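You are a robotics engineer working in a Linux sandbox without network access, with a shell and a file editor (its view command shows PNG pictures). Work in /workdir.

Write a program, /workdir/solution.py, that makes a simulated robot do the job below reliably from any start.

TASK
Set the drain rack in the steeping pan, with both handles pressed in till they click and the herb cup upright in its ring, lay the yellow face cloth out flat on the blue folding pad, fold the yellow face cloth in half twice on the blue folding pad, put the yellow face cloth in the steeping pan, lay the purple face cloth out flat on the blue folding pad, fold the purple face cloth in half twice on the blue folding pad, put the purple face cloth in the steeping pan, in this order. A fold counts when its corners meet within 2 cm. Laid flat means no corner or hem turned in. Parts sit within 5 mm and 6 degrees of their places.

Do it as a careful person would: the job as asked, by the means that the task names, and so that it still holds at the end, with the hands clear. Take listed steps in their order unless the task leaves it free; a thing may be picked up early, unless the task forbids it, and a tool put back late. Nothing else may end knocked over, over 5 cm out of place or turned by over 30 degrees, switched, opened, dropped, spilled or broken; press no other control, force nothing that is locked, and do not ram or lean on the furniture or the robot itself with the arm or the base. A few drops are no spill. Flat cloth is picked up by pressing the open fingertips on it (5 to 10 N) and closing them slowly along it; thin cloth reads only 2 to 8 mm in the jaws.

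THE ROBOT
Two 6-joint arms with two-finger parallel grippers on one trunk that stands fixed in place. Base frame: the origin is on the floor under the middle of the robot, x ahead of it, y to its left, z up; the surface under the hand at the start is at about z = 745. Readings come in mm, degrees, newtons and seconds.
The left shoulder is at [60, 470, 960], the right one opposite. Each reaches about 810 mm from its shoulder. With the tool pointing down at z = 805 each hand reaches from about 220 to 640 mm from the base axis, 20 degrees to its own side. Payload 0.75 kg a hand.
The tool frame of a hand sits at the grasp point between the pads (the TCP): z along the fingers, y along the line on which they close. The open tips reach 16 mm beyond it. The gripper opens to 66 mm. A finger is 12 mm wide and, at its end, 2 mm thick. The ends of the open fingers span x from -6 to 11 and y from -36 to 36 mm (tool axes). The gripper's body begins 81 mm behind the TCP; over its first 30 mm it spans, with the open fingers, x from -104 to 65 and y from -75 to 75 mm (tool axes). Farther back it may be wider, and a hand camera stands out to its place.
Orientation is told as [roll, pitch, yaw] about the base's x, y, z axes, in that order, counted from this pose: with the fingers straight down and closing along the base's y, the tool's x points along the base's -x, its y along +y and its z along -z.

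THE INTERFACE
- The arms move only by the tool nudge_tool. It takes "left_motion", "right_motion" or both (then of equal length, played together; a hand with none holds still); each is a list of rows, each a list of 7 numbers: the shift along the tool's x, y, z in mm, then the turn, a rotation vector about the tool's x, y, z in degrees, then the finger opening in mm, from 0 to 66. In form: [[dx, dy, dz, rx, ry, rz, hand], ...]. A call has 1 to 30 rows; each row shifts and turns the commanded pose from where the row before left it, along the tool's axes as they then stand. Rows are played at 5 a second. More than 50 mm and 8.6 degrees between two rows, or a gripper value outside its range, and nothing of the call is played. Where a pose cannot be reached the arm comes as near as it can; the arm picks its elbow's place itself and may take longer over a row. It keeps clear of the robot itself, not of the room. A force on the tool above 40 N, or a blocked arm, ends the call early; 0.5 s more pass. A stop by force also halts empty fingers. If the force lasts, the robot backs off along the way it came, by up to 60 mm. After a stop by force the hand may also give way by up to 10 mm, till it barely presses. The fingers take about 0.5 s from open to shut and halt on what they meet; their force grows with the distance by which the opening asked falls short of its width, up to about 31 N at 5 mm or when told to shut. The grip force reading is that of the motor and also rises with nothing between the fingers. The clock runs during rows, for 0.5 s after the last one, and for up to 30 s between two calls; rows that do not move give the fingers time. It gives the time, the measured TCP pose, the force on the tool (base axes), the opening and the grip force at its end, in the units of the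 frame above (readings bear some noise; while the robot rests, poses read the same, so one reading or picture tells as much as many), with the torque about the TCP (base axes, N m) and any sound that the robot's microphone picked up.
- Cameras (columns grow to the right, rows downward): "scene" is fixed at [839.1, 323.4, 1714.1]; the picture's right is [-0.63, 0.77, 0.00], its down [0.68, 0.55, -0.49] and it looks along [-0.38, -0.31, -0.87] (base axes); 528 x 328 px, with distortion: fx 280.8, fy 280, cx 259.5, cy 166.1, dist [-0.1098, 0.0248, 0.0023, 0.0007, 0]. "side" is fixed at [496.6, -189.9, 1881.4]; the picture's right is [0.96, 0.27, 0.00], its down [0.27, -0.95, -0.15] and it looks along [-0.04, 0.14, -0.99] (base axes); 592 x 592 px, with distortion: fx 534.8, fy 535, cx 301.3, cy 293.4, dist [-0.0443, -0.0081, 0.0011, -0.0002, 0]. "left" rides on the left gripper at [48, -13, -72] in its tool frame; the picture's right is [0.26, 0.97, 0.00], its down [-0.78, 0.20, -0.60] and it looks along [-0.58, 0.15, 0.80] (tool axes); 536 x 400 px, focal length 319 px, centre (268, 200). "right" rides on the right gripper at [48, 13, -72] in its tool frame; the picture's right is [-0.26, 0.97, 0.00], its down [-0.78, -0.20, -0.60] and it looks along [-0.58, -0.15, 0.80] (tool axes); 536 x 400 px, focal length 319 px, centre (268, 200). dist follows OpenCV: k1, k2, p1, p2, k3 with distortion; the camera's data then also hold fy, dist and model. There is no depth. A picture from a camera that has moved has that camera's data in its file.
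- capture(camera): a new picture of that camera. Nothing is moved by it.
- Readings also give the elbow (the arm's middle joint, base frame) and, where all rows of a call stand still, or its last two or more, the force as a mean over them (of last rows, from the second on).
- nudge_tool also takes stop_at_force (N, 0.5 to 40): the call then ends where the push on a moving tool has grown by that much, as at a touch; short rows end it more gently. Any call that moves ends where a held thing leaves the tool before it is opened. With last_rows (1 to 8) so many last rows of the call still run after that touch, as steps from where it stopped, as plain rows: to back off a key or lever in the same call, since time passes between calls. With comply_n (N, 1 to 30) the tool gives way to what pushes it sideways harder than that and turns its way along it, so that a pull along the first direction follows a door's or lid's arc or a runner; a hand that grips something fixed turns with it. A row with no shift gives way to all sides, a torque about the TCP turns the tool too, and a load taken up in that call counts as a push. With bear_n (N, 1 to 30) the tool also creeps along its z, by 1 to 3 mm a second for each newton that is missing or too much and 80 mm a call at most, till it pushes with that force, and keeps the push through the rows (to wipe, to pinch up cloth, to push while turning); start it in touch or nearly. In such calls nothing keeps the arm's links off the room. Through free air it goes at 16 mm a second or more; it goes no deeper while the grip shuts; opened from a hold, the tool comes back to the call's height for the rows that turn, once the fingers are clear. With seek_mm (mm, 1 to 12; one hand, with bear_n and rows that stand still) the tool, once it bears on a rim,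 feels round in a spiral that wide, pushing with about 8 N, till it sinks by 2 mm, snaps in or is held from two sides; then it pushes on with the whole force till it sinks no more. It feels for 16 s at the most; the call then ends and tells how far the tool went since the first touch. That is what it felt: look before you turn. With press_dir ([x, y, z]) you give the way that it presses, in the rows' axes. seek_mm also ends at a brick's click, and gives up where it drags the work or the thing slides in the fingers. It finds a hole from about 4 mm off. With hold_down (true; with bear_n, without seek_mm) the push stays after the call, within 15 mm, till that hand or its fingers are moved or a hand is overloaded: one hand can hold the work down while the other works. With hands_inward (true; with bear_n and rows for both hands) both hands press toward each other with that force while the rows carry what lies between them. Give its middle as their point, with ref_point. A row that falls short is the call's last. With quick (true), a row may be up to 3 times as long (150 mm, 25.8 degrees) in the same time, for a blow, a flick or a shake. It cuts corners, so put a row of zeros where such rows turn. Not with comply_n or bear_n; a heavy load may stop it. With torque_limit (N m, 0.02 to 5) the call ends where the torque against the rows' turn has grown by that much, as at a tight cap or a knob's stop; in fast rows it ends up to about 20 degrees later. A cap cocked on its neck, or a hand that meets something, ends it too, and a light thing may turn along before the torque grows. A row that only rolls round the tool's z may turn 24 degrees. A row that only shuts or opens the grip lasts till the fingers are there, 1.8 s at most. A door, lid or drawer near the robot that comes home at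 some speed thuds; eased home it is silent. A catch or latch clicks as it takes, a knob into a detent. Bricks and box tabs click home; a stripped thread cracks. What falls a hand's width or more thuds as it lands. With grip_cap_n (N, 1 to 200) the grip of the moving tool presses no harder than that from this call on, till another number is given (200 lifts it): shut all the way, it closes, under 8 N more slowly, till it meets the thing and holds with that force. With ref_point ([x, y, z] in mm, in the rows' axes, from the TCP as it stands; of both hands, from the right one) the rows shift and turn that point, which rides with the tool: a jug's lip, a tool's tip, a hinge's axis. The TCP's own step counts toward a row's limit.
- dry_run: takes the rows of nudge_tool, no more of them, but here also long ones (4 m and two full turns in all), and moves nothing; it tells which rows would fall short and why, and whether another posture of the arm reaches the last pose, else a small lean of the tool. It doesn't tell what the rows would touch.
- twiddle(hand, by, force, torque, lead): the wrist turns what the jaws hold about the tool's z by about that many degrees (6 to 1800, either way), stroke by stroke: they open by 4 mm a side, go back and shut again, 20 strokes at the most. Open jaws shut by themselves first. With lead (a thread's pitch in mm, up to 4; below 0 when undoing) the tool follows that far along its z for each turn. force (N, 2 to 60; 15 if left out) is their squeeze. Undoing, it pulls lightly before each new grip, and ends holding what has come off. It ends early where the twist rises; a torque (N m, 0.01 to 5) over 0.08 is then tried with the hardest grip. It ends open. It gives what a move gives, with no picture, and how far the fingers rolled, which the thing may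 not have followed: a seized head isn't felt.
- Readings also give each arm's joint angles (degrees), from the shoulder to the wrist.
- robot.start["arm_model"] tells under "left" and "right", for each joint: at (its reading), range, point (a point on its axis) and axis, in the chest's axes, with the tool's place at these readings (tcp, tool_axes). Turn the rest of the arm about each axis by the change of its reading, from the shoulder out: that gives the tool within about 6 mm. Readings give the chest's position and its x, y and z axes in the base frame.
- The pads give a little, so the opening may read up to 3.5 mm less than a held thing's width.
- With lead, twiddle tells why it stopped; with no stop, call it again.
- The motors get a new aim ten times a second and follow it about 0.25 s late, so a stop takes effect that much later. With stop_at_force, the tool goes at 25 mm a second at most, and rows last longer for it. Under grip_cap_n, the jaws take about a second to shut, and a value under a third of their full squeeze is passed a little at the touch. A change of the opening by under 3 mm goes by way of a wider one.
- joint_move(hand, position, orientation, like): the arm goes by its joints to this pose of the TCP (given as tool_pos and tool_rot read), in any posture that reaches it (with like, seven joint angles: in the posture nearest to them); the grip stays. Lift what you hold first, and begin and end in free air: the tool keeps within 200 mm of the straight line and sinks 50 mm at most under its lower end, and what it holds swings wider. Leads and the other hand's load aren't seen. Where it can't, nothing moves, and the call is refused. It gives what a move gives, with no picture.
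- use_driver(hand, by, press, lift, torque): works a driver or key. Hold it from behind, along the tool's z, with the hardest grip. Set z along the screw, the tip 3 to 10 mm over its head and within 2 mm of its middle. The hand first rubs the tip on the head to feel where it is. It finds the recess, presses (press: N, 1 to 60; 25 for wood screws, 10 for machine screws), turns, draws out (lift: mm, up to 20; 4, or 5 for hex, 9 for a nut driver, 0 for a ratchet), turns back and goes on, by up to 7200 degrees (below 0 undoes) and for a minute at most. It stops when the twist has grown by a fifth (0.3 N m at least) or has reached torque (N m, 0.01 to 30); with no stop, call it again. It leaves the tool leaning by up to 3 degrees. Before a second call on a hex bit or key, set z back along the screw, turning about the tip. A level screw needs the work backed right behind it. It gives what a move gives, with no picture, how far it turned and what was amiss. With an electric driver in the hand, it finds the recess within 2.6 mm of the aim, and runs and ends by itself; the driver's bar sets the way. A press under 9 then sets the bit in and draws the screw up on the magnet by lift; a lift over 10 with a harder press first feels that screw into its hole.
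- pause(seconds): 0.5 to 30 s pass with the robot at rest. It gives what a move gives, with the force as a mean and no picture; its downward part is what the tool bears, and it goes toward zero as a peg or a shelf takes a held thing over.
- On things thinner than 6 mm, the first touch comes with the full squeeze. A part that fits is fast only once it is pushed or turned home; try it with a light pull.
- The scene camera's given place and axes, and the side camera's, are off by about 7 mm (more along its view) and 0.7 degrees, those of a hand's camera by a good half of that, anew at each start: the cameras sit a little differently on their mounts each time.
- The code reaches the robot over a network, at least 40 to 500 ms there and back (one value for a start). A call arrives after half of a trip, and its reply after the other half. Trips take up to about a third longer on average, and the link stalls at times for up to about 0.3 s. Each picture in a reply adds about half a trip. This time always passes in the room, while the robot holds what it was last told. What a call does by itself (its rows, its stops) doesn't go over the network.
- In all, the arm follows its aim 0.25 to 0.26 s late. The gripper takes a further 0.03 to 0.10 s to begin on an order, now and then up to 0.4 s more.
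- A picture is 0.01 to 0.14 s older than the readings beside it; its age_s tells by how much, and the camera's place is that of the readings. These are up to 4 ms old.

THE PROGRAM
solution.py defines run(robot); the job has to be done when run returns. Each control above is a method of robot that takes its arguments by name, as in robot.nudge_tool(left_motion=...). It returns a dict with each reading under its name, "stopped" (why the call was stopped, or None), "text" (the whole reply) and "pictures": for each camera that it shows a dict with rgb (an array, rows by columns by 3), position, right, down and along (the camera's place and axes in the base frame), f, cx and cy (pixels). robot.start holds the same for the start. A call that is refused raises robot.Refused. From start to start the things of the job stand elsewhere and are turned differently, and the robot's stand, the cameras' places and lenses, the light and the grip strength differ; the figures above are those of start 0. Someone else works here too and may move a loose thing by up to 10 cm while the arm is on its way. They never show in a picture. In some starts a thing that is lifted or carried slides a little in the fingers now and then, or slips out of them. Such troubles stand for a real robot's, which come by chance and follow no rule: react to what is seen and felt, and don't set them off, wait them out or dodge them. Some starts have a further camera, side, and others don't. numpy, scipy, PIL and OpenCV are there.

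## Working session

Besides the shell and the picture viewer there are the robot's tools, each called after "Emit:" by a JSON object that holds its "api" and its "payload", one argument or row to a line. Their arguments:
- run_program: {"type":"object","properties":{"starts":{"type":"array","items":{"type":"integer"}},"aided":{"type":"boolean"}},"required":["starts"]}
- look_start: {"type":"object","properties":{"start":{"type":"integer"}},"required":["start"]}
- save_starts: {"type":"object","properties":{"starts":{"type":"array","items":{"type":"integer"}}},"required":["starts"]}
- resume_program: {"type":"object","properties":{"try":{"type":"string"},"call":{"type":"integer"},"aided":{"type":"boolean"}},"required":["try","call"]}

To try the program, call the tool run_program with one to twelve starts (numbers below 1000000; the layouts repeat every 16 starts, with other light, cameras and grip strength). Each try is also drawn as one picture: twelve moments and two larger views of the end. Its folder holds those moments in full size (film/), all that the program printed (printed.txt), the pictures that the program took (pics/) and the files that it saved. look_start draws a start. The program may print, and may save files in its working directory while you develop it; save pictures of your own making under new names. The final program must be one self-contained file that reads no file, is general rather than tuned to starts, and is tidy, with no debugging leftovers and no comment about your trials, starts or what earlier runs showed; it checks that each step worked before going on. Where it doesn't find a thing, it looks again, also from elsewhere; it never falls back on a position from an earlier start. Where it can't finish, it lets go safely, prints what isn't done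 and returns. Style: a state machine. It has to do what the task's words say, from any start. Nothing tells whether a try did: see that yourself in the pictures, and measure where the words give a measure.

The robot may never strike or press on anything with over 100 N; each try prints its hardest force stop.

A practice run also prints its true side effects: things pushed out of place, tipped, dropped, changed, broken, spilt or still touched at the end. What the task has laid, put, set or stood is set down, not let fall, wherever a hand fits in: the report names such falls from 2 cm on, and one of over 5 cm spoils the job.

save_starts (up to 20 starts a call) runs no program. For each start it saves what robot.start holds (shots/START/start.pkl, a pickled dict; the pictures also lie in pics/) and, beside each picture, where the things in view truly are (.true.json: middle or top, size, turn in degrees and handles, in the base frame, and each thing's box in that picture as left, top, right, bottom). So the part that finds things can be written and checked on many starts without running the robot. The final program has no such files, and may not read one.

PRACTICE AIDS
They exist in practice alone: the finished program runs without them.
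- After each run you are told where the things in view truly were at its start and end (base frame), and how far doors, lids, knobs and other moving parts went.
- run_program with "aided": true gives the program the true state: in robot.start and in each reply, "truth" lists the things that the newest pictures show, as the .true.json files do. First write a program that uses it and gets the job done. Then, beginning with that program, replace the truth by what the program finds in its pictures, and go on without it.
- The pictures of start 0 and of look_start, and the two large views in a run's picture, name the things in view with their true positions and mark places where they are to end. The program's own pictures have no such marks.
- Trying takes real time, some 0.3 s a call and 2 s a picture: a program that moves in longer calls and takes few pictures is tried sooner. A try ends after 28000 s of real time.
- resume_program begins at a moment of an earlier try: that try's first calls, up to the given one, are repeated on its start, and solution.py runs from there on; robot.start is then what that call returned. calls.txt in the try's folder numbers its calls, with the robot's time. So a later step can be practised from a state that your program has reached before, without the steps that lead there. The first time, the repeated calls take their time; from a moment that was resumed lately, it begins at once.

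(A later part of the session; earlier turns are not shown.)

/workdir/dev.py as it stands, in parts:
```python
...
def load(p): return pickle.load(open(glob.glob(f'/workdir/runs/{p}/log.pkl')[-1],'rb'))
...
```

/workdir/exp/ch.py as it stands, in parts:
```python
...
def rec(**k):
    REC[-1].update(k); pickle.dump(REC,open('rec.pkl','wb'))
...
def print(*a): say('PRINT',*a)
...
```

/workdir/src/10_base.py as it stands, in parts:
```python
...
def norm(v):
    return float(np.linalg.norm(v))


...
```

```bash
cd /workdir && cat > tmp/s1.py <<'E'
import pickle,glob,numpy as np,sys
np.set_printoptions(linewidth=220,suppress=True)
I=lambda a:np.round(a).astype(int).tolist()
for which in('EVEN_HEM','EVEN_CORNERS'):
  print(which)
  for f in sorted(glob.glob('runs/027_*/rec.pkl')):
    for r in pickle.load(open(f,'rb'))[1:]:
        L=r['looks']
        for a,b in zip(L,L[1:]):
            if 'stroke' in a and a['state']==which and a['true'] is not None and b['true'] is not None:
                s=a['stroke']; d=(b['true']-a['true'])[r['ix']]
                out=[]
                for h,k in(('r',1),('l',2)) if which=='EVEN_HEM' else (('r',3),):
                    if h not in s: continue
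                    P=s[h]['path']
                    out.append(f"{h} want{I(s[h]['want'][:2])} went{I((P[-1][0]-P[0][0])[:2])} z{P[0][0][2]-749:.0f},{P[-1][0][2]-749:.0f} F{P[0][1][2]:.0f} T{I(d[k,:2])}")
                print(r['start'],r['colour'][0],*s['v'].values(),'|',' | '.join(out),'| others',I(d[[0,3],:2]) if which=='EVEN_HEM' else I(d[[2,1,0],:2]))
E
./py tmp/s1.py
```

```text
EVEN_HEM
72 y 4 34 18 | r want[0, 7] went[3, 8] z5,5 F14 T[2, 5] | l want[-1, 7] went[-1, 6] z7,7 F0 T[0, 5] | others [[0, 0], [0, 0]]
72 y 2.5 20 18 | r want[-8, -7] went[-8, -9] z5,5 F6 T[-7, -9] | l want[-7, -7] went[-7, -6] z6,6 F8 T[-9, -7] | others [[-1, 0], [-1, 0]]
73 y 2.5 20 18 | r want[10, -7] went[12, -9] z9,6 F5 T[3, -6] | l want[-3, -3] went[-4, -1] z6,7 F1 T[-5, -2] | others [[0, -1], [-2, 0]]
73 y 6 34 0 | r want[7, -2] went[11, -3] z4,4 F7 T[5, -2] | l want[0, -1] went[1, 0] z5,5 F9 T[0, -1] | others [[0, 0], [0, 0]]
73 p 4 20 0 | r want[4, -3] went[7, -7] z4,5 F10 T[6, -9] | l want[4, -5] went[4, -4] z5,6 F13 T[-5, -5] | others [[0, 0], [0, -1]]
73 p 6 20 0 | r want[-10, 12] went[-8, 12] z4,4 F10 T[-8, 9] | l want[1, 5] went[0, 5] z5,5 F14 T[0, 8] | others [[-4, 6], [0, 1]]
73 p 2.5 34 18 | r want[-6, 9] went[-5, 8] z7,7 F-3 T[-6, 4] | l want[1, -2] went[2, -2] z7,7 F8 T[2, 0] | others [[-1, -1], [0, 0]]
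74 y 6 34 18 | r want[22, -1] went[20, -2] z10,6 F10 T[15, -5] | l want[14, 5] went[14, 2] z5,5 F17 T[7, 0] | others [[3, 1], [2, 0]]
74 y 6 20 18 | r want[10, 5] went[8, 7] z5,5 F11 T[2, 4] | l want[9, 5] went[10, 5] z6,6 F11 T[3, 5] | others [[0, 2], [3, 2]]
74 y 4 34 0 | r want[8, 3] went[7, 3] z7,7 F6 T[1, 4] | l want[9, 2] went[10, 1] z5,5 F12 T[2, -1] | others [[0, -1], [-1, 0]]
74 y 2.5 34 18 | r want[7, -2] went[7, -3] z10,9 F8 T[4, -3] | l want[6, 3] went[7, 3] z7,8 F5 T[5, 2] | others [[-1, 0], [0, 1]]
74 p 4 20 0 | r want[6, -12] went[13, -13] z9,9 F6 T[10, -11] | l want[3, -11] went[6, -13] z5,5 F11 T[3, -12] | others [[8, -2], [3, -5]]
74 p 2.5 20 0 | r want[-5, 6] went[-3, 5] z10,8 F4 T[-4, 3] | l want[-6, 5] went[-4, 4] z7,7 F7 T[-4, 2] | others [[-1, 2], [-1, 2]]
74 p 4 20 0 | r want[-2, 5] went[-1, 6] z7,6 F4 T[-1, 2] | l want[-3, 5] went[-3, 5] z6,6 F6 T[-1, 2] | others [[-1, 3], [0, 2]]
74 p 4 34 0 | r want[-2, 6] went[-1, 7] z6,6 F2 T[-2, 4] | l want[-2, 5] went[-2, 5] z5,5 F9 T[-2, 5] | others [[-1, 0], [-2, 2]]
75 y 6 34 0 | r want[-13, 2] went[-11, 0] z4,4 F10 T[-6, 2] | l want[-8, 1] went[-7, 3] z5,6 F18 T[-4, 2] | others [[-2, 0], [-3, 1]]
75 y 6 34 18 | r want[-9, 0] went[-7, -2] z5,5 F10 T[-6, 1] | l want[-7, 0] went[-7, 2] z6,7 F12 T[-7, 1] | others [[-2, -1], [0, 0]]
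75 y 4 34 18 | r want[-5, -2] went[-5, -3] z7,7 F7 T[-4, 1] | l want[0, -1] went[1, 0] z7,7 F4 T[0, 0] | others [[-1, 0], [0, 0]]
75 p 6 34 18 | r want[0, -1] went[0, 0] z5,5 F11 T[1, -2] | l want[-15, 0] went[-13, 2] z6,6 F13 T[-13, 1] | others [[0, 0], [-3, 0]]
75 p 4 34 18 | r want[7, -1] went[6, 0] z10,9 F6 T[4, 0] | l want[3, -3] went[2, -2] z6,6 F14 T[0, 0] | others [[0, 0], [0, 1]]
76 y 4 34 18 | r want[5, 0] went[8, -1] z9,10 F5 T[5, 4] | l want[16, 6] went[18, 8] z5,6 F13 T[17, 9] | others [[-1, 0], [4, -1]]
76 p 6 20 18 | r want[8, 7] went[9, 9] z5,6 F14 T[6, 4] | l want[8, 7] went[14, 9] z6,7 F10 T[11, 11] | others [[7, 5], [2, 2]]
76 p 2.5 20 0 | r want[-2, 4] went[1, 8] z10,13 F5 T[-5, -2] | l want[-12, -6] went[-14, -4] z8,7 F7 T[-12, -1] | others [[0, -1], [-8, -7]]
76 p 4 20 0 | r want[3, 5] went[5, 6] z5,6 F8 T[2, 1] | l want[-8, -12] went[-11, -10] z6,5 F8 T[-8, -7] | others [[4, 3], [-1, -1]]
76 p 2.5 20 18 | r want[5, 7] went[8, 10] z9,13 F6 T[0, -1] | l want[-1, -6] went[0, -7] z7,9 F8 T[-2, -7] | others [[-1, -1], [-3, 1]]
77 y 6 20 0 | r want[-2, 8] went[0, 7] z5,4 F9 T[-3, 4] | l want[-1, 6] went[-1, 3] z5,5 F14 T[-1, 5] | others [[-2, 0], [0, 1]]
77 y 4 20 18 | r want[-7, 0] went[-6, -1] z6,5 F10 T[-5, -2] | l want[-6, -2] went[-3, 0] z6,5 F5 T[-2, -1] | others [[0, 0], [0, 0]]
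77 p 2.5 20 0 | r want[-9, -2] went[-11, -3] z6,6 F6 T[-5, -1] | l want[0, 6] went[1, 6] z7,8 F-4 T[1, 4] | others [[-3, 1], [0, 0]]
77 p 6 20 0 | r want[-7, 0] went[-5, -2] z4,4 F11 T[-2, 0] | l want[-1, 2] went[0, 0] z5,6 F5 T[0, 1] | others [[-1, 0], [0, 0]]
77 p 4 20 0 | r want[-6, 0] went[-3, -1] z4,4 F13 T[0, 0] | l want[-1, 1] went[1, 0] z7,6 F-5 T[-1, 0] | others [[0, 0], [0, 0]]
77 p 4 20 0 | r want[-6, 0] went[-9, -1] z7,6 F7 T[-3, 1] | l want[0, 1] went[0, -1] z7,6 F-2 T[1, 0] | others [[-2, 1], [0, 0]]
78 y 2.5 20 0 | r want[2, -14] went[2, -12] z7,6 F-4 T[5, -11] | l want[0, -9] went[2, -9] z7,6 F2 T[-2, -5] | others [[0, 0], [-1, 0]]
78 y 4 20 0 | r want[-3, 5] went[-3, 6] z6,6 F3 T[-3, 5] | l want[1, 4] went[0, 3] z7,6 F10 T[0, 2] | others [[2, 6], [0, 1]]
78 y 2.5 20 18 | r want[2, 6] went[4, 6] z7,6 F-2 T[3, 3] | l want[1, 3] went[0, 1] z7,8 F7 T[-1, 1] | others [[3, 1], [-1, 1]]
78 p 6 20 18 | r want[-10, 9] went[-11, 11] z5,6 F14 T[-13, 7] | l want[-5, 13] went[-3, 11] z5,7 F22 T[-4, 13] | others [[-2, 0], [0, 1]]
78 p 2.5 20 0 | r want[10, -4] went[12, -5] z7,8 F-2 T[6, -4] | l want[8, -5] went[8, -4] z6,7 F11 T[5, -3] | others [[1, 0], [0, 0]]
78 p 4 20 18 | r want[5, 0] went[5, 2] z7,7 F4 T[3, 0] | l want[3, -2] went[5, -3] z6,6 F14 T[0, 0] | others [[1, 1], [0, 0]]
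79 y 6 34 0 | r want[-12, 3] went[-14, 3] z6,5 F-1 T[-10, 4] | l want[-2, 0] went[0, 0] z5,5 F16 T[-1, 0] | others [[-3, 0], [0, 0]]
79 y 2.5 34 0 | r want[-5, -1] went[-4, -1] z8,7 F-3 T[-1, 1] | l want[-1, 0] went[0, 0] z7,6 F1 T[0, 1] | others [[0, 0], [0, 0]]
79 p 6 34 18 | r want[-13, 1] went[-15, 6] z5,7 F13 T[-12, 4] | l want[-6, -8] went[-5, -7] z6,6 F11 T[-3, -3] | others [[-1, 3], [0, 0]]
79 p 4 20 0 | r want[-2, 0] went[-1, 0] z6,6 F0 T[-2, 0] | l want[-3, -5] went[-3, -4] z7,6 F4 T[-2, -1] | others [[0, 0], [-1, 1]]
79 p 2.5 34 0 | r want[5, -13] went[6, -18] z6,6 F-2 T[7, -14] | l want[7, -14] went[9, -13] z7,7 F4 T[5, -13] | others [[0, 0], [2, -1]]
79 p 2.5 20 18 | r want[-12, 11] went[-16, 15] z6,6 F-1 T[-16, 14] | l want[-6, 8] went[-5, 7] z9,7 F7 T[-2, 6] | others [[-11, 14], [-1, 4]]
79 p 6 34 0 | r want[-7, 11] went[-5, 10] z4,5 F11 T[-5, 8] | l want[-5, 6] went[-3, 4] z5,6 F12 T[-3, 4] | others [[-5, 6], [0, 0]]
79 p 2.5 20 18 | r want[-7, 9] went[-6, 12] z8,9 F-0 T[-8, 5] | l want[-2, 2] went[0, 2] z10,9 F5 T[0, 2] | others [[-1, -2], [0, 0]]
80 y 2.5 34 0 | r want[3, -2] went[2, -1] z8,8 F4 T[0, 0] | l want[7, -1] went[7, -3] z7,7 F0 T[2, 0] | others [[0, 0], [0, 0]]
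80 y 2.5 20 18 | r want[-9, 0] went[-8, 0] z7,6 F-4 T[-5, 1] | l want[-7, 1] went[-7, 3] z10,8 F6 T[-5, 3] | others [[-4, 1], [-1, 1]]
80 y 6 34 0 | r want[-8, 0] went[-6, -1] z4,4 F3 T[-4, 2] | l want[-3, -1] went[0, 0] z6,6 F8 T[0, 0] | others [[-1, 0], [0, 0]]
80 y 6 20 0 | r want[-5, -2] went[-3, -3] z4,4 F13 T[0, -1] | l want[-3, -1] went[0, 0] z6,6 F12 T[-1, 1] | others [[0, 0], [0, 0]]
80 p 4 20 0 | r want[-5, 1] went[-3, -1] z3,4 F15 T[-2, -2] | l want[-11, 4] went[-9, 5] z6,6 F11 T[-6, 3] | others [[-3, -1], [-3, -1]]
80 p 2.5 34 0 | r want[0, -7] went[-2, -7] z10,6 F5 T[1, -4] | l want[-2, -9] went[2, -6] z7,6 F1 T[1, -4] | others [[0, -2], [1, -3]]
80 p 4 20 18 | r want[-1, -5] went[-1, -3] z6,6 F7 T[0, -3] | l want[-2, -8] went[-3, -9] z8,7 F7 T[-5, -6] | others [[0, -1], [-1, -3]]
80 p 4 34 18 | r want[-1, -3] went[-1, -2] z8,6 F5 T[1, -2] | l want[2, -5] went[3, -3] z7,7 F11 T[1, -1] | others [[0, 0], [0, 0]]
81 y 4 34 0 | r want[13, -1] went[15, -2] z5,6 F11 T[13, 0] | l want[13, 2] went[11, 1] z6,6 F14 T[7, -1] | others [[11, 1], [4, -1]]
81 y 4 20 0 | r want[11, 0] went[12, 2] z6,8 F8 T[6, 1] | l want[10, 2] went[11, 0] z7,9 F10 T[4, -1] | others [[6, 1], [-1, 0]]
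81 y 4 34 0 | r want[11, 0] went[10, 2] z5,5 F12 T[9, 1] | l want[5, 3] went[11, 5] z7,7 F9 T[7, 3] | others [[-2, 2], [0, 0]]
81 p 2.5 20 0 | r want[-11, 4] went[-9, 2] z5,4 F10 T[-8, 4] | l want[-1, 3] went[-1, 4] z7,7 F10 T[-1, 3] | others [[-2, 0], [-1, 0]]
81 p 6 34 0 | r want[-5, 0] went[-3, -1] z4,5 F9 T[-1, 0] | l want[-1, 0] went[0, 0] z7,6 F9 T[0, -1] | others [[0, 0], [0, 0]]
81 p 4 34 0 | r want[-5, -1] went[-3, -1] z6,5 F4 T[-2, 0] | l want[1, -2] went[1, -1] z7,7 F-3 T[0, -2] | others [[0, -1], [0, 0]]
81 p 6 34 0 | r want[-4, -4] went[-2, -3] z4,5 F15 T[-1, -1] | l want[-1, -5] went[2, -4] z6,6 F15 T[1, -2] | others [[0, -1], [0, -1]]
82 y 6 20 18 | r want[15, -15] went[17, -17] z6,6 F9 T[14, -13] | l want[2, -9] went[5, -6] z5,5 F17 T[2, -6] | others [[0, -2], [-1, -1]]
82 y 6 34 0 | r want[-6, 8] went[-7, 11] z6,6 F9 T[-5, 8] | l want[-8, 8] went[-8, 8] z4,5 F16 T[-5, 6] | others [[-4, 4], [-2, 5]]
82 y 2.5 20 0 | r want[-5, 4] went[-6, 3] z7,7 F-0 T[-6, 2] | l want[-5, 7] went[-4, 5] z7,6 F3 T[-2, 3] | others [[-4, 2], [-1, 0]]
82 p 2.5 34 18 | r want[5, -3] went[5, -2] z10,10 F5 T[3, -1] | l want[7, 2] went[7, 1] z7,6 F8 T[6, 3] | others [[0, 0], [0, 0]]
82 p 2.5 20 18 | r want[-7, -2] went[-5, -2] z11,8 F5 T[-2, -1] | l want[-8, -1] went[-9, 0] z10,7 F7 T[-8, 0] | others [[0, 0], [-1, 0]]
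82 p 4 20 18 | r want[-5, -1] went[-5, -1] z7,7 F4 T[-2, -1] | l want[-1, -1] went[0, 0] z6,6 F9 T[0, 0] | others [[-1, 0], [0, 0]]
EVEN_CORNERS
72 y 6 20 18 | r want[-8, 0] went[-7, -2] z11,11 F8 T[-9, -4] | others [[-6, -3], [-4, -1], [0, 0]]
73 y 6 20 18 | r want[6, -5] went[4, -4] z11,10 F3 T[1, -7] | others [[2, -4], [1, -2], [0, -1]]
73 y 6 20 18 | r want[-4, 6] went[0, 4] z12,10 F1 T[-4, 1] | others [[-1, 0], [0, 0], [0, 0]]
73 y 2.5 20 0 | r want[-2, 6] went[0, 5] z13,13 F-3 T[-4, 0] | others [[-2, 0], [-1, -1], [0, 0]]
73 y 2.5 34 0 | r want[1, 5] went[3, 5] z19,17 F-2 T[1, 1] | others [[0, 0], [0, 0], [0, 0]]
73 p 2.5 20 18 | r want[9, 13] went[7, 13] z13,13 F-2 T[1, 7] | others [[2, 7], [2, 6], [0, -1]]
74 y 4 34 18 | r want[5, -24] went[3, -24] z13,12 F-0 T[4, -28] | others [[9, -28], [13, -25], [1, 0]]
74 y 6 34 18 | r want[6, -9] went[3, -6] z11,11 F9 T[3, -5] | others [[2, -3], [3, -2], [0, 0]]
74 y 6 34 18 | r want[4, -6] went[3, -7] z12,11 F3 T[2, -9] | others [[0, -2], [1, -1], [0, 0]]
74 y 4 20 18 | r want[4, 0] went[4, -2] z22,18 F6 T[4, -2] | others [[0, 0], [0, -1], [0, 0]]
75 y 6 20 0 | r want[-11, -6] went[-11, -8] z10,10 F5 T[-14, -8] | others [[-8, -5], [-6, -4], [0, 0]]
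75 y 4 20 0 | r want[6, 6] went[8, 5] z13,10 F0 T[3, 0] | others [[2, 1], [2, 0], [0, 0]]
75 y 6 34 0 | r want[4, 6] went[5, 5] z11,10 F1 T[-1, 1] | others [[0, 0], [1, 1], [0, 1]]
75 y 4 20 18 | r want[5, 6] went[6, 5] z13,12 F1 T[0, 0] | others [[1, 1], [0, -1], [0, 0]]
75 p 6 34 0 | r want[4, -1] went[2, 1] z10,10 F8 T[-1, -1] | others [[0, 0], [0, 0], [0, 0]]
75 p 2.5 20 18 | r want[-2, -4] went[-2, -4] z15,13 F-2 T[-4, -8] | others [[-2, -7], [-2, -5], [0, 0]]
76 y 6 20 18 | r want[11, 1] went[8, 3] z11,11 F6 T[0, -1] | others [[2, 0], [0, -1], [-1, 0]]
76 p 4 34 0 | r want[-8, 2] went[-12, 6] z11,14 F5 T[-15, 1] | others [[-9, 0], [-3, 0], [0, 0]]
77 y 2.5 20 18 | r want[-8, -12] went[-8, -10] z22,13 F5 T[-7, -8] | others [[-1, -1], [0, -1], [0, 0]]
77 y 4 20 18 | r want[-4, -8] went[-5, -8] z13,12 F0 T[-5, -2] | others [[-3, -2], [-1, 0], [0, 0]]
77 y 6 34 18 | r want[-1, -6] went[-1, -5] z13,13 F2 T[0, -5] | others [[0, -5], [0, -4], [0, 0]]
77 y 4 34 0 | r want[-1, -4] went[0, -2] z15,13 F-1 T[0, 0] | others [[1, -2], [0, -1], [0, 0]]
77 p 4 20 18 | r want[-9, 1] went[-9, 0] z12,12 F2 T[-11, -3] | others [[-5, -2], [-1, -1], [0, 0]]
78 y 4 34 18 | r want[-4, -10] went[-4, -9] z12,12 F4 T[-3, -9] | others [[-2, -4], [0, -4], [0, -1]]
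78 y 4 34 18 | r want[-2, -6] went[1, -5] z12,14 F2 T[-1, -6] | others [[0, -5], [0, -4], [0, 0]]
78 p 2.5 34 0 | r want[4, -16] went[4, -18] z22,12 F5 T[4, -16] | others [[4, -14], [4, -10], [1, -1]]
78 p 2.5 34 18 | r want[3, -7] went[3, -8] z22,14 F5 T[3, -6] | others [[0, 0], [0, 0], [0, 0]]
78 p 2.5 20 0 | r want[2, -4] went[2, -3] z15,12 F-1 T[0, -3] | others [[0, -1], [0, 0], [0, 0]]
79 y 6 20 0 | r want[-4, -8] went[-4, -8] z11,11 F3 T[-7, -12] | others [[-3, -12], [-4, -10], [-1, -4]]
79 y 4 34 0 | r want[-2, -4] went[-3, -5] z22,15 F5 T[-1, -3] | others [[-1, -2], [0, -2], [0, 0]]
79 p 2.5 34 18 | r want[-6, -16] went[-4, -16] z19,13 F3 T[-4, -15] | others [[-3, -14], [-1, -10], [0, 0]]
79 p 2.5 34 0 | r want[-3, -6] went[-2, -9] z22,13 F5 T[-1, -4] | others [[0, -3], [0, -2], [0, 0]]
80 y 2.5 34 18 | r want[2, -9] went[0, -8] z11,11 F3 T[-1, -13] | others [[2, -11], [3, -11], [0, 0]]
80 y 2.5 20 18 | r want[4, -2] went[2, -2] z13,12 F-0 T[1, -3] | others [[2, -2], [1, -2], [0, 0]]
81 y 4 34 0 | r want[8, -1] went[7, 2] z12,11 F3 T[2, -5] | others [[2, -4], [1, 0], [0, 0]]
82 y 6 34 0 | r want[7, -5] went[4, -5] z12,11 F2 T[-1, -5] | others [[1, -3], [2, -3], [0, 0]]
82 p 6 34 18 | r want[-5, 2] went[-4, -1] z12,11 F2 T[-6, -2] | others [[-2, -1], [-1, -1], [0, 0]]
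```

```bash
cd /workdir && cat > tmp/s2.py <<'E'
import pickle,glob,numpy as np,sys
I=lambda a:np.round(a).astype(int).tolist()
sp=lambda c:np.linalg.norm(c[:,None,:2]-c[None,:,:2],axis=2).max()
for f in sorted(glob.glob('runs/%s_*/rec.pkl'%sys.argv[1])):
    for r in pickle.load(open(f,'rb'))[1:]:
        L=r['looks']; ix=r['ix']
        H=[l for l in L if l['state']=='EVEN_HEM' and l['true'] is not None]; C=[l for l in L if l['state']=='EVEN_CORNERS' and l['true'] is not None]; S=[l for l in L if l['state']=='CHECK_CLOTH' and l['true'] is not None]
        s=f"{r['start']} {r['colour'][0]} "
        if H:
            for l in (H[0],H[-1]): c=l['true'][ix]; s+=f"h{I((c[1]-c[0])[:2])}{I((c[2]-c[3])[:2])} "
        if C:
            for l in (C[0],C[-1]): c=l['true'][ix]; s+=f"| {sp(c):.0f} {I((c[1:]-c[0])[:,:2])} "
        if S: c=S[0]['true'][ix]; s+=f"| STOW {list(r['v'].values())} jaw {r['stow_Pr']['jaw']:.1f} {sp(c):.0f} {I((c-c[2])[:,:2])}"
        print(s.replace(', ',','))
E
./py tmp/s2.py 027
```

```text
72 y h[6,-6][7,-6] h[2,-10][-1,-8] | 15 [[5,-4],[8,-9],[13,5]] | 13 [[1,-5],[2,-12],[4,1]] | STOW [0.25,12,29,0,0] jaw 6.2 60 [[-31,34],[-52,-22],[0,0],[-30,9]]
73 y h[-10,-1][3,-5] h[-2,-8][0,-8] | 14 [[1,-2],[3,-10],[4,4]] | 14 [[1,-4],[2,-13],[-2,0]] | STOW [0.25,6,29,0,0] jaw 10.5 17 [[-5,7],[0,1],[0,0],[-7,15]]
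73 p h[5,-11][5,-9] h[2,-12][2,-6] | 18 [[1,-3],[-1,-15],[-2,3]] | 18 [[3,4],[1,-7],[-1,11]] | STOW [0.15,12,29,0,0] jaw 6.6 125 [[-36,119],[8,2],[0,0],[-4,18]]
74 y h[-21,-7][-13,-13] h[-1,-9][0,-10] | 42 [[4,-24],[-4,6],[-2,18]] | 55 [[19,-52],[6,-26],[9,-24]] | STOW [0.15,12,24,12,12] jaw 2.5 335 [[-6,17],[-7,-147],[0,0],[-57,184]]
74 p h[4,-5][7,-6] h[2,-10][3,-10] | 172 [[1,-5],[10,-2],[-54,158]] | 172 [[1,-5],[10,-2],[-54,158]] 
74 p h[-16,-6][-10,-11] h[-16,-6][-10,-11] 
75 y h[13,-10][8,-9] h[2,-5][0,-7] | 19 [[0,2],[4,-10],[1,9]] | 18 [[-3,-3],[-1,-14],[-11,1]] | STOW [0.25,6,24,0,0] jaw 7.6 21 [[4,10],[-1,6],[0,0],[-10,18]]
75 p h[-8,-5][7,-6] h[-3,-7][-3,-6] | 18 [[-4,4],[2,-3],[-2,15]] | 17 [[-6,-1],[0,-10],[-7,6]] | STOW [0.25,12,29,0,0] jaw 5.7 82 [[-38,73],[-6,2],[0,0],[-7,20]]
76 y h[-5,-8][-16,-14] h[1,-4][-3,-4] | 14 [[2,-1],[-3,-5],[0,9]] | 13 [[3,-2],[0,-5],[1,8]] | STOW [0.25,12,24,24,24] jaw 7.8 10 [[0,6],[2,10],[0,0],[-1,5]]
76 p 
76 p h[3,-11][3,-11] h[-4,-15][2,-10] | 18 [[-1,-11],[10,-15],[5,1]] | 20 [[-4,-11],[1,-15],[-10,2]] | STOW [0.25,6,29,0,0] jaw 14.5 112 [[-51,90],[2,-9],[0,0],[-12,19]]
77 y h[8,-12][7,-10] h[2,-10][4,-7] | 21 [[2,0],[13,5],[6,20]] | 19 [[1,-6],[10,-5],[-6,5]] | STOW [0.15,12,29,12,12] jaw 6.4 65 [[-40,43],[-3,-11],[0,0],[-13,3]]
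77 p 
77 p h[9,-6][0,-14] h[5,-8][1,-9] | 15 [[5,-3],[12,-9],[11,4]] | 14 [[4,-4],[7,-11],[0,1]] | STOW [0.15,12,24,24,24] jaw 6.9 121 [[-46,112],[-3,14],[0,0],[-8,6]]
78 y h[-2,-2][0,-7] h[-2,-12][-1,-11] | 14 [[0,1],[5,6],[3,14]] | 6 [[0,-6],[3,-2],[-1,0]] | STOW [0.25,6,24,24,24] jaw 8.8 13 [[-4,8],[-4,-5],[0,0],[-7,5]]
78 p h[1,-11][-4,-15] h[-3,-9][-3,-6] | 23 [[-6,-2],[-11,10],[-4,21]] | 11 [[-3,-11],[-8,-4],[2,-3]] | STOW [0.15,12,29,0,0] jaw 6.0 63 [[-21,41],[7,-15],[0,0],[2,7]]
79 y h[12,-11][2,-8] h[4,-6][1,-7] | 17 [[4,-2],[8,0],[5,15]] | 16 [[1,-10],[5,-10],[-2,4]] | STOW [0.15,12,29,0,0] jaw 6.7 98 [[-46,85],[-3,-3],[0,0],[-10,18]]
79 p h[14,-9][7,0] h[1,-8][3,-5] | 177 [[-1,3],[-8,13],[-50,170]] | 177 [[-1,3],[-8,13],[-50,170]] 
79 p h[4,-5][2,-4] h[-1,-10][1,-8] | 25 [[0,0],[7,7],[5,25]] | 18 [[-1,-12],[4,-10],[0,6]] 
80 y h[9,-8][5,-9] h[5,-7][2,-6] | 20 [[2,1],[2,0],[-5,19]] | 19 [[6,-12],[6,-13],[-5,3]] | STOW [0.25,12,24,0,0] jaw 7.2 85 [[-40,75],[-4,4],[0,0],[-9,10]]
80 p 
80 p 
80 p h[-1,0][5,-3] h[4,0][0,6] | 222 [[-13,38],[-9,49],[-33,220]] | 222 [[-13,38],[-9,49],[-33,220]] 
80 p 
81 y h[-13,-7][-13,-10] h[0,-9][2,-8] | 16 [[-3,-7],[0,-6],[-3,9]] | 14 [[-2,-7],[2,-10],[-1,4]] | STOW [0.15,6,24,0,0] jaw 8.5 20 [[-14,11],[-14,6],[0,0],[-6,19]]
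81 p h[11,-12][1,-11] h[3,3][3,4] | 241 [[-39,57],[-32,66],[-50,236]] | 241 [[-39,57],[-32,66],[-50,236]] 
82 y h[-8,-5][5,-11] h[3,-12][4,-12] | 15 [[2,-5],[5,-4],[-2,9]] | 14 [[4,-8],[6,-7],[-3,4]] | STOW [0.25,12,29,24,24] jaw 8.1 14 [[-9,9],[-3,-3],[0,0],[-9,10]]
82 p h[4,-5][2,-10] h[4,-8][1,-7] | 14 [[4,-4],[8,-6],[8,8]] | 14 [[3,-5],[6,-7],[2,6]] | STOW [0.25,12,29,0,0] jaw 7.7 67 [[-12,60],[4,-5],[0,0],[-6,19]]
```

```bash
cd /workdir && sed -n 14,40p runs/027_start83/dev.log | cut -c1-200; cat src/30_rack_vision.py
```

```text
PRINT FIT_CUP: the rack was not found again
STATE SURVEY 118
> survey [118] t=202.9 real=197
STATE FIT_CUP 131
> fit_cup [131] t=218.1 real=215
SETBACK fit_cup the rack was not found again
PRINT FIT_CUP: the rack was not found again
STATE SURVEY 151
> survey [151] t=256.8 real=259
STATE FIT_CUP 164
> fit_cup [164] t=272.8 real=276
SETBACK fit_cup the rack was not found again
PRINT FIT_CUP: the rack was not found again
STATE SURVEY 184
> survey [184] t=312.0 real=317
STATE FIT_CUP 197
> fit_cup [197] t=327.5 real=333
SETBACK fit_cup the rack was not found again
PRINT FIT_CUP: the rack was not found again
STATE SURVEY 218
> survey [218] t=367.9 real=375
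STATE FIT_CUP 231
> fit_cup [231] t=383.3 real=390
SETBACK fit_cup the rack was not found again
PRINT FIT_CUP: the rack was not found again
STATE SURVEY 251
> survey [251] t=423.0 real=436


# ---------------------------------------------------------------- seeing the rack

RACK_HALF = vec(105.0, 145.0)
PLATE_Z = 10.0
HOLE_COUNT = (14, 13)
HOLE_PITCH = vec(13.54, 13.83)
SOCKETS = (vec(0.0, -120.0, 32.0), vec(0.0, 120.0, 32.0))
RING = vec(66.0, -116.0, 22.0)


def sample(image, pixels):
    """Interpolated image values at pixel positions; NaN outside the image."""
    pixels = np.asarray(pixels, np.float32)
    flat = pixels.reshape(-1, 2)
    count = len(flat)
    flat = np.resize(flat, (count // 1024 * 1024 + 1024, 2)).reshape(-1, 1024, 2)
    values = cv2.remap(np.asarray(image, np.float32), flat, None, cv2.INTER_LINEAR, borderValue=(np.nan,) * 4)
    return values.reshape((-1,) + image.shape[2:])[:count].reshape(pixels.shape[:-1] + image.shape[2:])


def dark_dots(picture):
    """Centres of the small dark spots on bright ground, and that ground's brightness."""
    grey = picture.rgb[..., :2].mean(2).astype(np.float32)
    ground = cv2.morphologyEx(cv2.GaussianBlur(grey, (0, 0), 0.8), cv2.MORPH_CLOSE,
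                              cv2.getStructuringElement(cv2.MORPH_ELLIPSE, (25, 25)))
    depth = 1 - grey / np.maximum(ground, 1)
    count, labels, stats, _ = cv2.connectedComponentsWithStats(((depth > 0.3) & (ground > 70)).astype(np.uint8))
    keep = [i for i in range(1, count)
            if 4 <= stats[i, 4] <= 500 and stats[i, 4] > 0.42 * stats[i, 2] * stats[i, 3]]
    if not keep:
        return np.zeros((0, 2)), grey
    centres = ndimage.center_of_mass(np.clip(depth - 0.25, 0, 0.25), labels, keep)
    return np.array(centres)[:, ::-1], grey


def grow_lattice(flat):
    """Whole-number grid places for those points of a plane that lie on the rack's hole grid."""
    pitch = HOLE_PITCH.mean()
    gaps = np.linalg.norm(flat[:, None] - flat[None], axis=2)
    near = (gaps > 0.6 * pitch) & (gaps < 1.3 * pitch)
    best = (np.zeros(0, int), np.zeros((0, 2)))
    for seed in np.argsort(-(gaps < 2.4 * pitch).sum(1) * (near.sum(1) >= 4))[:40:5]:
        if seed in best[0]:
            continue
        steps = flat[np.argsort(gaps[seed])[1:7]] - flat[seed]
        across = [s for s in steps[1:] if abs(unit(s) @ unit(steps[0])) < 0.5]
        if not across:
            continue
        a, b = steps[0], across[0]
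        b = b if a[0] * b[1] - a[1] * b[0] > 0 else -b
        places = (flat - flat[seed]) @ np.linalg.inv(np.array([a, b]))
        for span in (1.5, 2.5, 4.5, 7.5, 14, 14):
            whole = np.round(places)
            fits = (np.abs(places - whole).max(1) < (0.25 if span < 3 else 0.12)) & (np.abs(whole).max(1) < span)
            mapping = cv2.findHomography(flat[fits], whole[fits])[0] if fits.sum() >= 6 else None
            if mapping is None:
                break
            places = cv2.perspectiveTransform(flat[None], mapping)[0]
        else:
            fits &= (np.abs(whole[:, None] - whole[None, fits]).max(2) == 1).sum(1) >= 3
            if fits.sum() > len(best[0]):
                best = (np.flatnonzero(fits), whole[fits])
    return best


def hole_points(places):
    xy = (places - (np.array(HOLE_COUNT) - 1) / 2) * HOLE_PITCH
    return np.column_stack([xy, np.full(len(xy), PLATE_Z)])


def circle(centre, radius, count=24):
    angles = np.linspace(0, 2 * np.pi, count, endpoint=False)
    return centre + radius * np.column_stack([np.cos(angles), np.sin(angles), np.zeros(count)])


def rectangle(half, z=0.0, step=10.0, corner=0.0):
    """Points along a rectangle's sides, and their outward normals."""
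    points, normals = [], []
    for axis in (0, 1):
        along = np.arange(0.5 * step, half[1 - axis] - corner, step)
        for side in (-1, 1):
            for t in np.concatenate([-along[::-1], along]):
                points.append(vec(side * half[0], t, z) if axis == 0 else vec(t, side * half[1], z))
                normals.append(side * np.eye(3)[axis])
    return np.array(points), np.array(normals)


def locate_rack(picture, height, expected=None, trust=5.0):
    """The pose of the rack, standing at about this height, from its holes; None if too few are seen.

    Where only some holes show, several poses fit them; one near the expected pose gets a start of trust.
    """
    dots, grey = dark_dots(picture)
    if len(dots) < 25:
        return None
    flat = picture.at_height(dots, height + PLATE_Z)[:, :2]
    chosen, places = grow_lattice(flat)
    lined_up = ((places[:, None] == places[None]).sum(1) >= 2).all(1)
    dots, places = dots[chosen[lined_up]], places[lined_up]
    if len(dots) < 25:
        return None
    grey = np.where(picture.rgb.max(2) < 45, np.nan, cv2.GaussianBlur(grey, (0, 0), 0.7))
    rim, outward = rectangle(RACK_HALF, PLATE_Z, corner=12)
    ring_of_places = np.array([(i, j) for i in range(-1, HOLE_COUNT[0] + 1) for j in range(-1, HOLE_COUNT[1] + 1)])
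    is_hole = ((ring_of_places >= 0) & (ring_of_places < HOLE_COUNT)).all(1)
    cells = hole_points(ring_of_places)
    ranked = []
    for quarter in range(2):
        turned = places @ np.linalg.matrix_power(np.array([[0, 1], [-1, 0]]), quarter)
        turned = turned - turned.min(0)
        slack = (np.array(HOLE_COUNT) - 1 - turned.max(0)).astype(int)
        if (slack < 0).any():
            continue
        _, r, t = cv2.solvePnP(hole_points(turned), dots, picture.K, picture.dist, flags=cv2.SOLVEPNP_SQPNP)
        r, t = cv2.solvePnPRefineLM(hole_points(turned), dots, picture.K, picture.dist, r, t)
        base = picture.pose @ Pose(t.ravel(), cv2.Rodrigues(r)[0])
        white = np.nanmedian(sample(grey, picture.project(base.apply(hole_points(turned + 0.5)))))
        for i in range(slack[0] + 1):
            for j in range(slack[1] + 1):
                pose = base @ Pose(-np.append(vec(i, j) * HOLE_PITCH, 0), np.eye(3))

                def shade(points):
                    return sample(grey, picture.project(pose.apply(points))) / white

                holed = np.clip(shade(cells + vec(4.5, 4.5, 0)) - shade(cells), 0, 0.4) - 0.2
                inner, outer = shade(rim - 3 * outward), shade(rim + 4 * outward)
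                score = np.nansum(np.where(is_hole, holed, -holed - 0.2)) * 2
                score += np.nansum(np.clip(inner - outer, -0.3, 0.3)) + np.nansum(np.minimum(inner - 0.6, 0))
                if expected is not None:
                    score += trust * math.exp(-(racks_apart(pose, expected).min() / 8) ** 2)
                ranked.append((score, len(ranked), pose))
    return max(ranked)[2] if ranked else None


HALF_TURN = Pose(np.zeros(3), turn(180 * UP))


def turned_like(rack, other):
    """Of the two poses that the rack's holes allow, the one nearer to another."""
    return rack if rack.R[:, 0] @ other.R[:, 0] > 0 else rack @ HALF_TURN


def racks_apart(rack, other):
    """How far each socket lies from its place in another pose of the rack, seen from above."""
    return np.linalg.norm((turned_like(rack, other).apply(SOCKETS) - other.apply(SOCKETS))[:, :2], axis=1)


def ring_relief(picture, rack):
    """How much shading there is where the rack would have its ring; NaN if that place is hidden."""
    grey = picture.rgb[..., :2].mean(2)
    spots = np.vstack([circle(RING - UP * drop, radius) for radius in (12, 16, 20) for drop in (0, 6)])
    shades = sample(grey, picture.project(rack.apply(spots)))
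    if np.isnan(shades).any() or shades.min() < 45:
        return np.nan
    return float(shades.std() / shades.mean())
```

```bash
cd /workdir; cat > tmp/s3.py <<'E'
import pickle,glob,numpy as np,sys
I=lambda a:np.round(a).astype(int).tolist()
for f in sorted(glob.glob('runs/%s_*/rec.pkl'%sys.argv[1])):
    for r in pickle.load(open(f,'rb'))[1:]:
        if 'stow_Pr' not in r or r.get('stow_held') is None: continue
        L=r['looks']; ix=r['ix']; P=r['stow_Pr']
        C=[l for l in L if l['state']=='EVEN_CORNERS' and l['true'] is not None][-1]['true'][ix]; S=[l for l in L if l['state']=='CHECK_CLOTH' and l['true'] is not None][0]['true'][ix]
        print(r['start'],r['colour'][0],list(r['v'].values()),'jaw',P['jaw'],r['stow_Er']['jaw'],'F',I(P['F']),'off',I(P['off']),'shut',I(P['shut']-P['spot']),r['stow_pinched_n'],r['stow_held_n'])
        o=r['off']
        print('     before',I(C-o-P['shut']),'\n     pinched',I(r['stow_pinched'][ix]-o-P['shut']-[0,0,22]),'\n     held',I(r['stow_held'][ix]-o-r['stow_Er']['tips']),'\n     end',I(S-o-r['stow_Er']['tips']))
E
./py tmp/s3.py 027 | sed 's/, /,/g'
```

```text
72 y [0.25,12,29,0,0] jaw 6.2 5.9 F [0,0,10] off [-1,-1,0] shut [-1,-3,-6] 461 465
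     before [[-40,-5,-8],[-39,-10,-3],[-38,-17,2],[-36,-4,11]] 
     pinched [[-40,-5,-30],[-39,-10,-5],[-34,-17,11],[-30,-8,14]] 
     held [[-65,41,-15],[-27,-20,1],[-31,-5,19],[-29,2,17]] 
     end [[-64,26,-15],[-85,-30,-11],[-33,-8,259],[-63,1,52]]
73 y [0.25,6,29,0,0] jaw 10.5 10.5 F [-1,-3,15] off [1,0,0] shut [-1,-2,-7] 319 323
     before [[-39,-17,-8],[-38,-21,-3],[-37,-30,2],[-41,-17,11]] 
     pinched [[-41,-16,-9],[-38,-21,0],[-37,-28,9],[-42,-14,20]] 
     held [[-35,-20,1],[-33,-16,14],[-34,-14,26],[-38,2,25]] 
     end [[-36,-35,-21],[-31,-41,-17],[-31,-42,-11],[-38,-27,-2]]
73 p [0.15,12,29,0,0] jaw 6.6 6.6 F [2,3,12] off [-1,2,0] shut [-2,-3,-7] 440 443
     before [[-23,-12,-5],[-20,-8,0],[-22,-19,6],[-24,-1,13]] 
     pinched [[-22,-12,-23],[-21,-13,-6],[-25,-17,12],[-30,-7,9]] 
     held [[-59,92,-16],[-14,-12,1],[-20,-6,18],[-24,0,9]] 
     end [[-59,93,-16],[-15,-24,-16],[-23,-26,-9],[-27,-8,-4]]
74 y [0.15,12,24,12,12] jaw 2.5 2.5 F [4,6,12] off [2,5,8] shut [-2,-2,-4] 365 368
     before [[-36,29,-8],[-17,-23,-5],[-30,3,-3],[-27,5,5]] 
     pinched [[-37,29,-30],[-26,-3,0],[-28,5,-17],[-28,9,-3]] 
     held [[-4,167,-30],[-25,8,2],[2,150,19],[-55,334,-26]] 
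     end [[-4,167,-31],[-5,3,8],[2,150,19],[-55,334,-26]]
75 y [0.25,6,24,0,0] jaw 7.6 6.4 F [4,0,15] off [3,-2,0] shut [0,-3,-5] 291 294
     before [[-39,-13,-7],[-42,-16,0],[-40,-27,4],[-50,-12,14]] 
     pinched [[-34,-14,-10],[-38,-16,2],[-36,-24,15],[-40,-6,33]] 
     held [[-28,-32,-17],[-38,-15,6],[-36,-14,22],[-40,7,33]] 
     end [[-33,-32,-18],[-38,-36,-10],[-37,-42,-4],[-47,-24,4]]
75 p [0.25,12,29,0,0] jaw 5.7 5.7 F [2,2,8] off [-1,0,1] shut [-1,-2,-4] 408 411
     before [[-36,-9,-10],[-42,-10,1],[-36,-19,3],[-43,-3,6]] 
     pinched [[-36,-9,-29],[-46,-10,-5],[-40,-12,10],[-47,-5,4]] 
     held [[-74,50,-17],[-41,-10,4],[-36,-4,18],[-42,-1,9]] 
     end [[-74,50,-17],[-42,-21,-11],[-36,-23,-8],[-43,-3,-8]]
76 y [0.25,12,24,24,24] jaw 7.8 7.7 F [2,2,16] off [1,0,0] shut [4,-1,-3] 314 317
     before [[-43,-13,-9],[-40,-15,-4],[-43,-18,1],[-42,-5,13]] 
     pinched [[-37,-14,-15],[-34,-18,-8],[-36,-21,9],[-33,-6,19]] 
     held [[-34,-15,-13],[-33,-12,-8],[-35,-20,15],[-32,-5,27]] 
     end [[-37,-18,-21],[-35,-14,-16],[-37,-24,-15],[-38,-19,0]]
76 p [0.25,6,29,0,0] jaw 14.5 7.3 F [1,-2,12] off [2,0,1] shut [0,-4,-7] 493 496
     before [[-33,-9,-7],[-37,-20,2],[-32,-24,4],[-43,-7,8]] 
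     pinched [[-35,-10,-9],[-33,-20,2],[-34,-16,17],[-41,5,20]] 
     held [[-82,59,-17],[-23,-23,5],[-33,-5,24],[-39,7,19]] 
     end [[-83,59,-17],[-30,-40,-19],[-32,-31,-13],[-44,-12,-8]]
77 y [0.15,12,29,12,12] jaw 6.4 5.7 F [0,2,8] off [0,1,0] shut [1,-4,-7] 356 360
     before [[-24,-8,-7],[-23,-14,-2],[-14,-13,4],[-30,-3,11]] 
     pinched [[-24,-9,-29],[-23,-11,-2],[-17,-6,5],[-29,-2,11]] 
     held [[-54,28,-15],[-22,-11,6],[-16,-3,12],[-28,2,16]] 
     end [[-54,28,-15],[-17,-26,-15],[-14,-15,-9],[-27,-12,-3]]
77 p [0.15,12,24,24,24] jaw 6.9 6.9 F [-3,-2,9] off [-1,-5,-7] shut [-1,-4,-6] 521 525
     before [[-24,-4,-4],[-20,-8,0],[-17,-15,7],[-24,-3,11]] 
     pinched [[-24,-4,-23],[-19,-10,-4],[-15,-13,15],[-24,-5,11]] 
     held [[-64,84,-10],[-22,-9,-1],[-18,-12,19],[-28,-3,15]] 
     end [[-64,84,-10],[-21,-14,-25],[-18,-28,-19],[-26,-22,-14]]
78 y [0.25,6,24,24,24] jaw 8.8 9.1 F [2,-1,15] off [2,-1,1] shut [-1,-1,-5] 363 367
     before [[-41,-16,-7],[-41,-22,3],[-38,-18,6],[-42,-16,9]] 
     pinched [[-36,-13,-10],[-35,-17,8],[-34,-13,12],[-38,-12,17]] 
     held [[-37,-15,-7],[-36,-19,9],[-36,-14,15],[-41,-13,19]] 
     end [[-38,-19,-20],[-38,-32,-13],[-34,-27,-8],[-41,-22,-8]]
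78 p [0.15,12,29,0,0] jaw 6.0 5.6 F [2,0,11] off [2,0,1] shut [-1,-3,-6] 497 500
     before [[-19,-2,-9],[-22,-13,-4],[-27,-6,-1],[-17,-5,10]] 
     pinched [[-19,-1,-26],[-20,-13,-7],[-25,-11,-6],[-20,-3,3]] 
     held [[-41,31,-15],[-20,-8,5],[-26,-7,4],[-20,4,9]] 
     end [[-42,40,-13],[-14,-16,-9],[-21,-1,-19],[-19,6,-2]]
79 y [0.15,12,29,0,0] jaw 6.7 6.6 F [-2,1,4] off [0,-2,1] shut [-2,-2,-5] 358 362
     before [[-20,-8,-9],[-19,-18,-2],[-15,-18,3],[-22,-4,10]] 
     pinched [[-19,-8,-31],[-18,-15,4],[-12,-12,18],[-21,-1,15]] 
     held [[-51,58,-19],[-16,-7,9],[-9,2,21],[-16,10,12]] 
     end [[-51,58,-19],[-8,-30,-19],[-5,-27,-12],[-15,-9,-6]]
80 y [0.25,12,24,0,0] jaw 7.2 7.3 F [3,0,14] off [2,-1,0] shut [-1,0,-6] 370 373
     before [[-44,-11,-6],[-38,-23,3],[-38,-24,9],[-49,-8,12]] 
     pinched [[-44,-11,-27],[-41,-17,4],[-38,-17,14],[-46,-11,21]] 
     held [[-78,56,-16],[-39,-7,7],[-38,-3,19],[-44,4,24]] 
     end [[-79,56,-16],[-43,-15,-16],[-39,-19,-12],[-48,-9,-7]]
81 y [0.15,6,24,0,0] jaw 8.5 8.3 F [2,-2,15] off [3,1,1] shut [1,0,-5] 281 285
     before [[-23,-20,-5],[-25,-27,2],[-21,-30,6],[-24,-16,16]] 
     pinched [[-23,-16,-6],[-26,-22,7],[-20,-24,5],[-22,-14,20]] 
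     held [[-19,-10,4],[-23,-3,18],[-18,-11,16],[-19,4,26]] 
     end [[-31,-25,-15],[-31,-30,-5],[-17,-36,1],[-23,-17,13]]
82 y [0.25,12,29,24,24] jaw 8.1 7.9 F [-2,-5,16] off [-1,1,1] shut [0,-2,-6] 430 433
     before [[-39,-9,-6],[-35,-17,1],[-33,-16,7],[-42,-5,7]] 
     pinched [[-42,-3,-12],[-34,-8,6],[-32,-6,14],[-41,-3,17]] 
     held [[-34,-11,-9],[-28,-7,11],[-26,-4,18],[-35,-1,22]] 
     end [[-37,-13,-17],[-31,-25,-9],[-28,-22,-5],[-37,-12,-3]]
82 p [0.25,12,29,0,0] jaw 7.7 7.6 F [0,-2,14] off [1,0,1] shut [0,-1,-5] 560 563
     before [[-39,-12,-9],[-36,-17,-4],[-33,-19,1],[-37,-6,8]] 
     pinched [[-39,-12,-31],[-37,-16,-6],[-33,-18,6],[-37,-7,4]] 
     held [[-42,37,-16],[-29,-14,6],[-29,-6,16],[-35,3,7]] 
     end [[-42,37,-16],[-26,-28,-19],[-30,-23,-15],[-36,-4,-7]]
```

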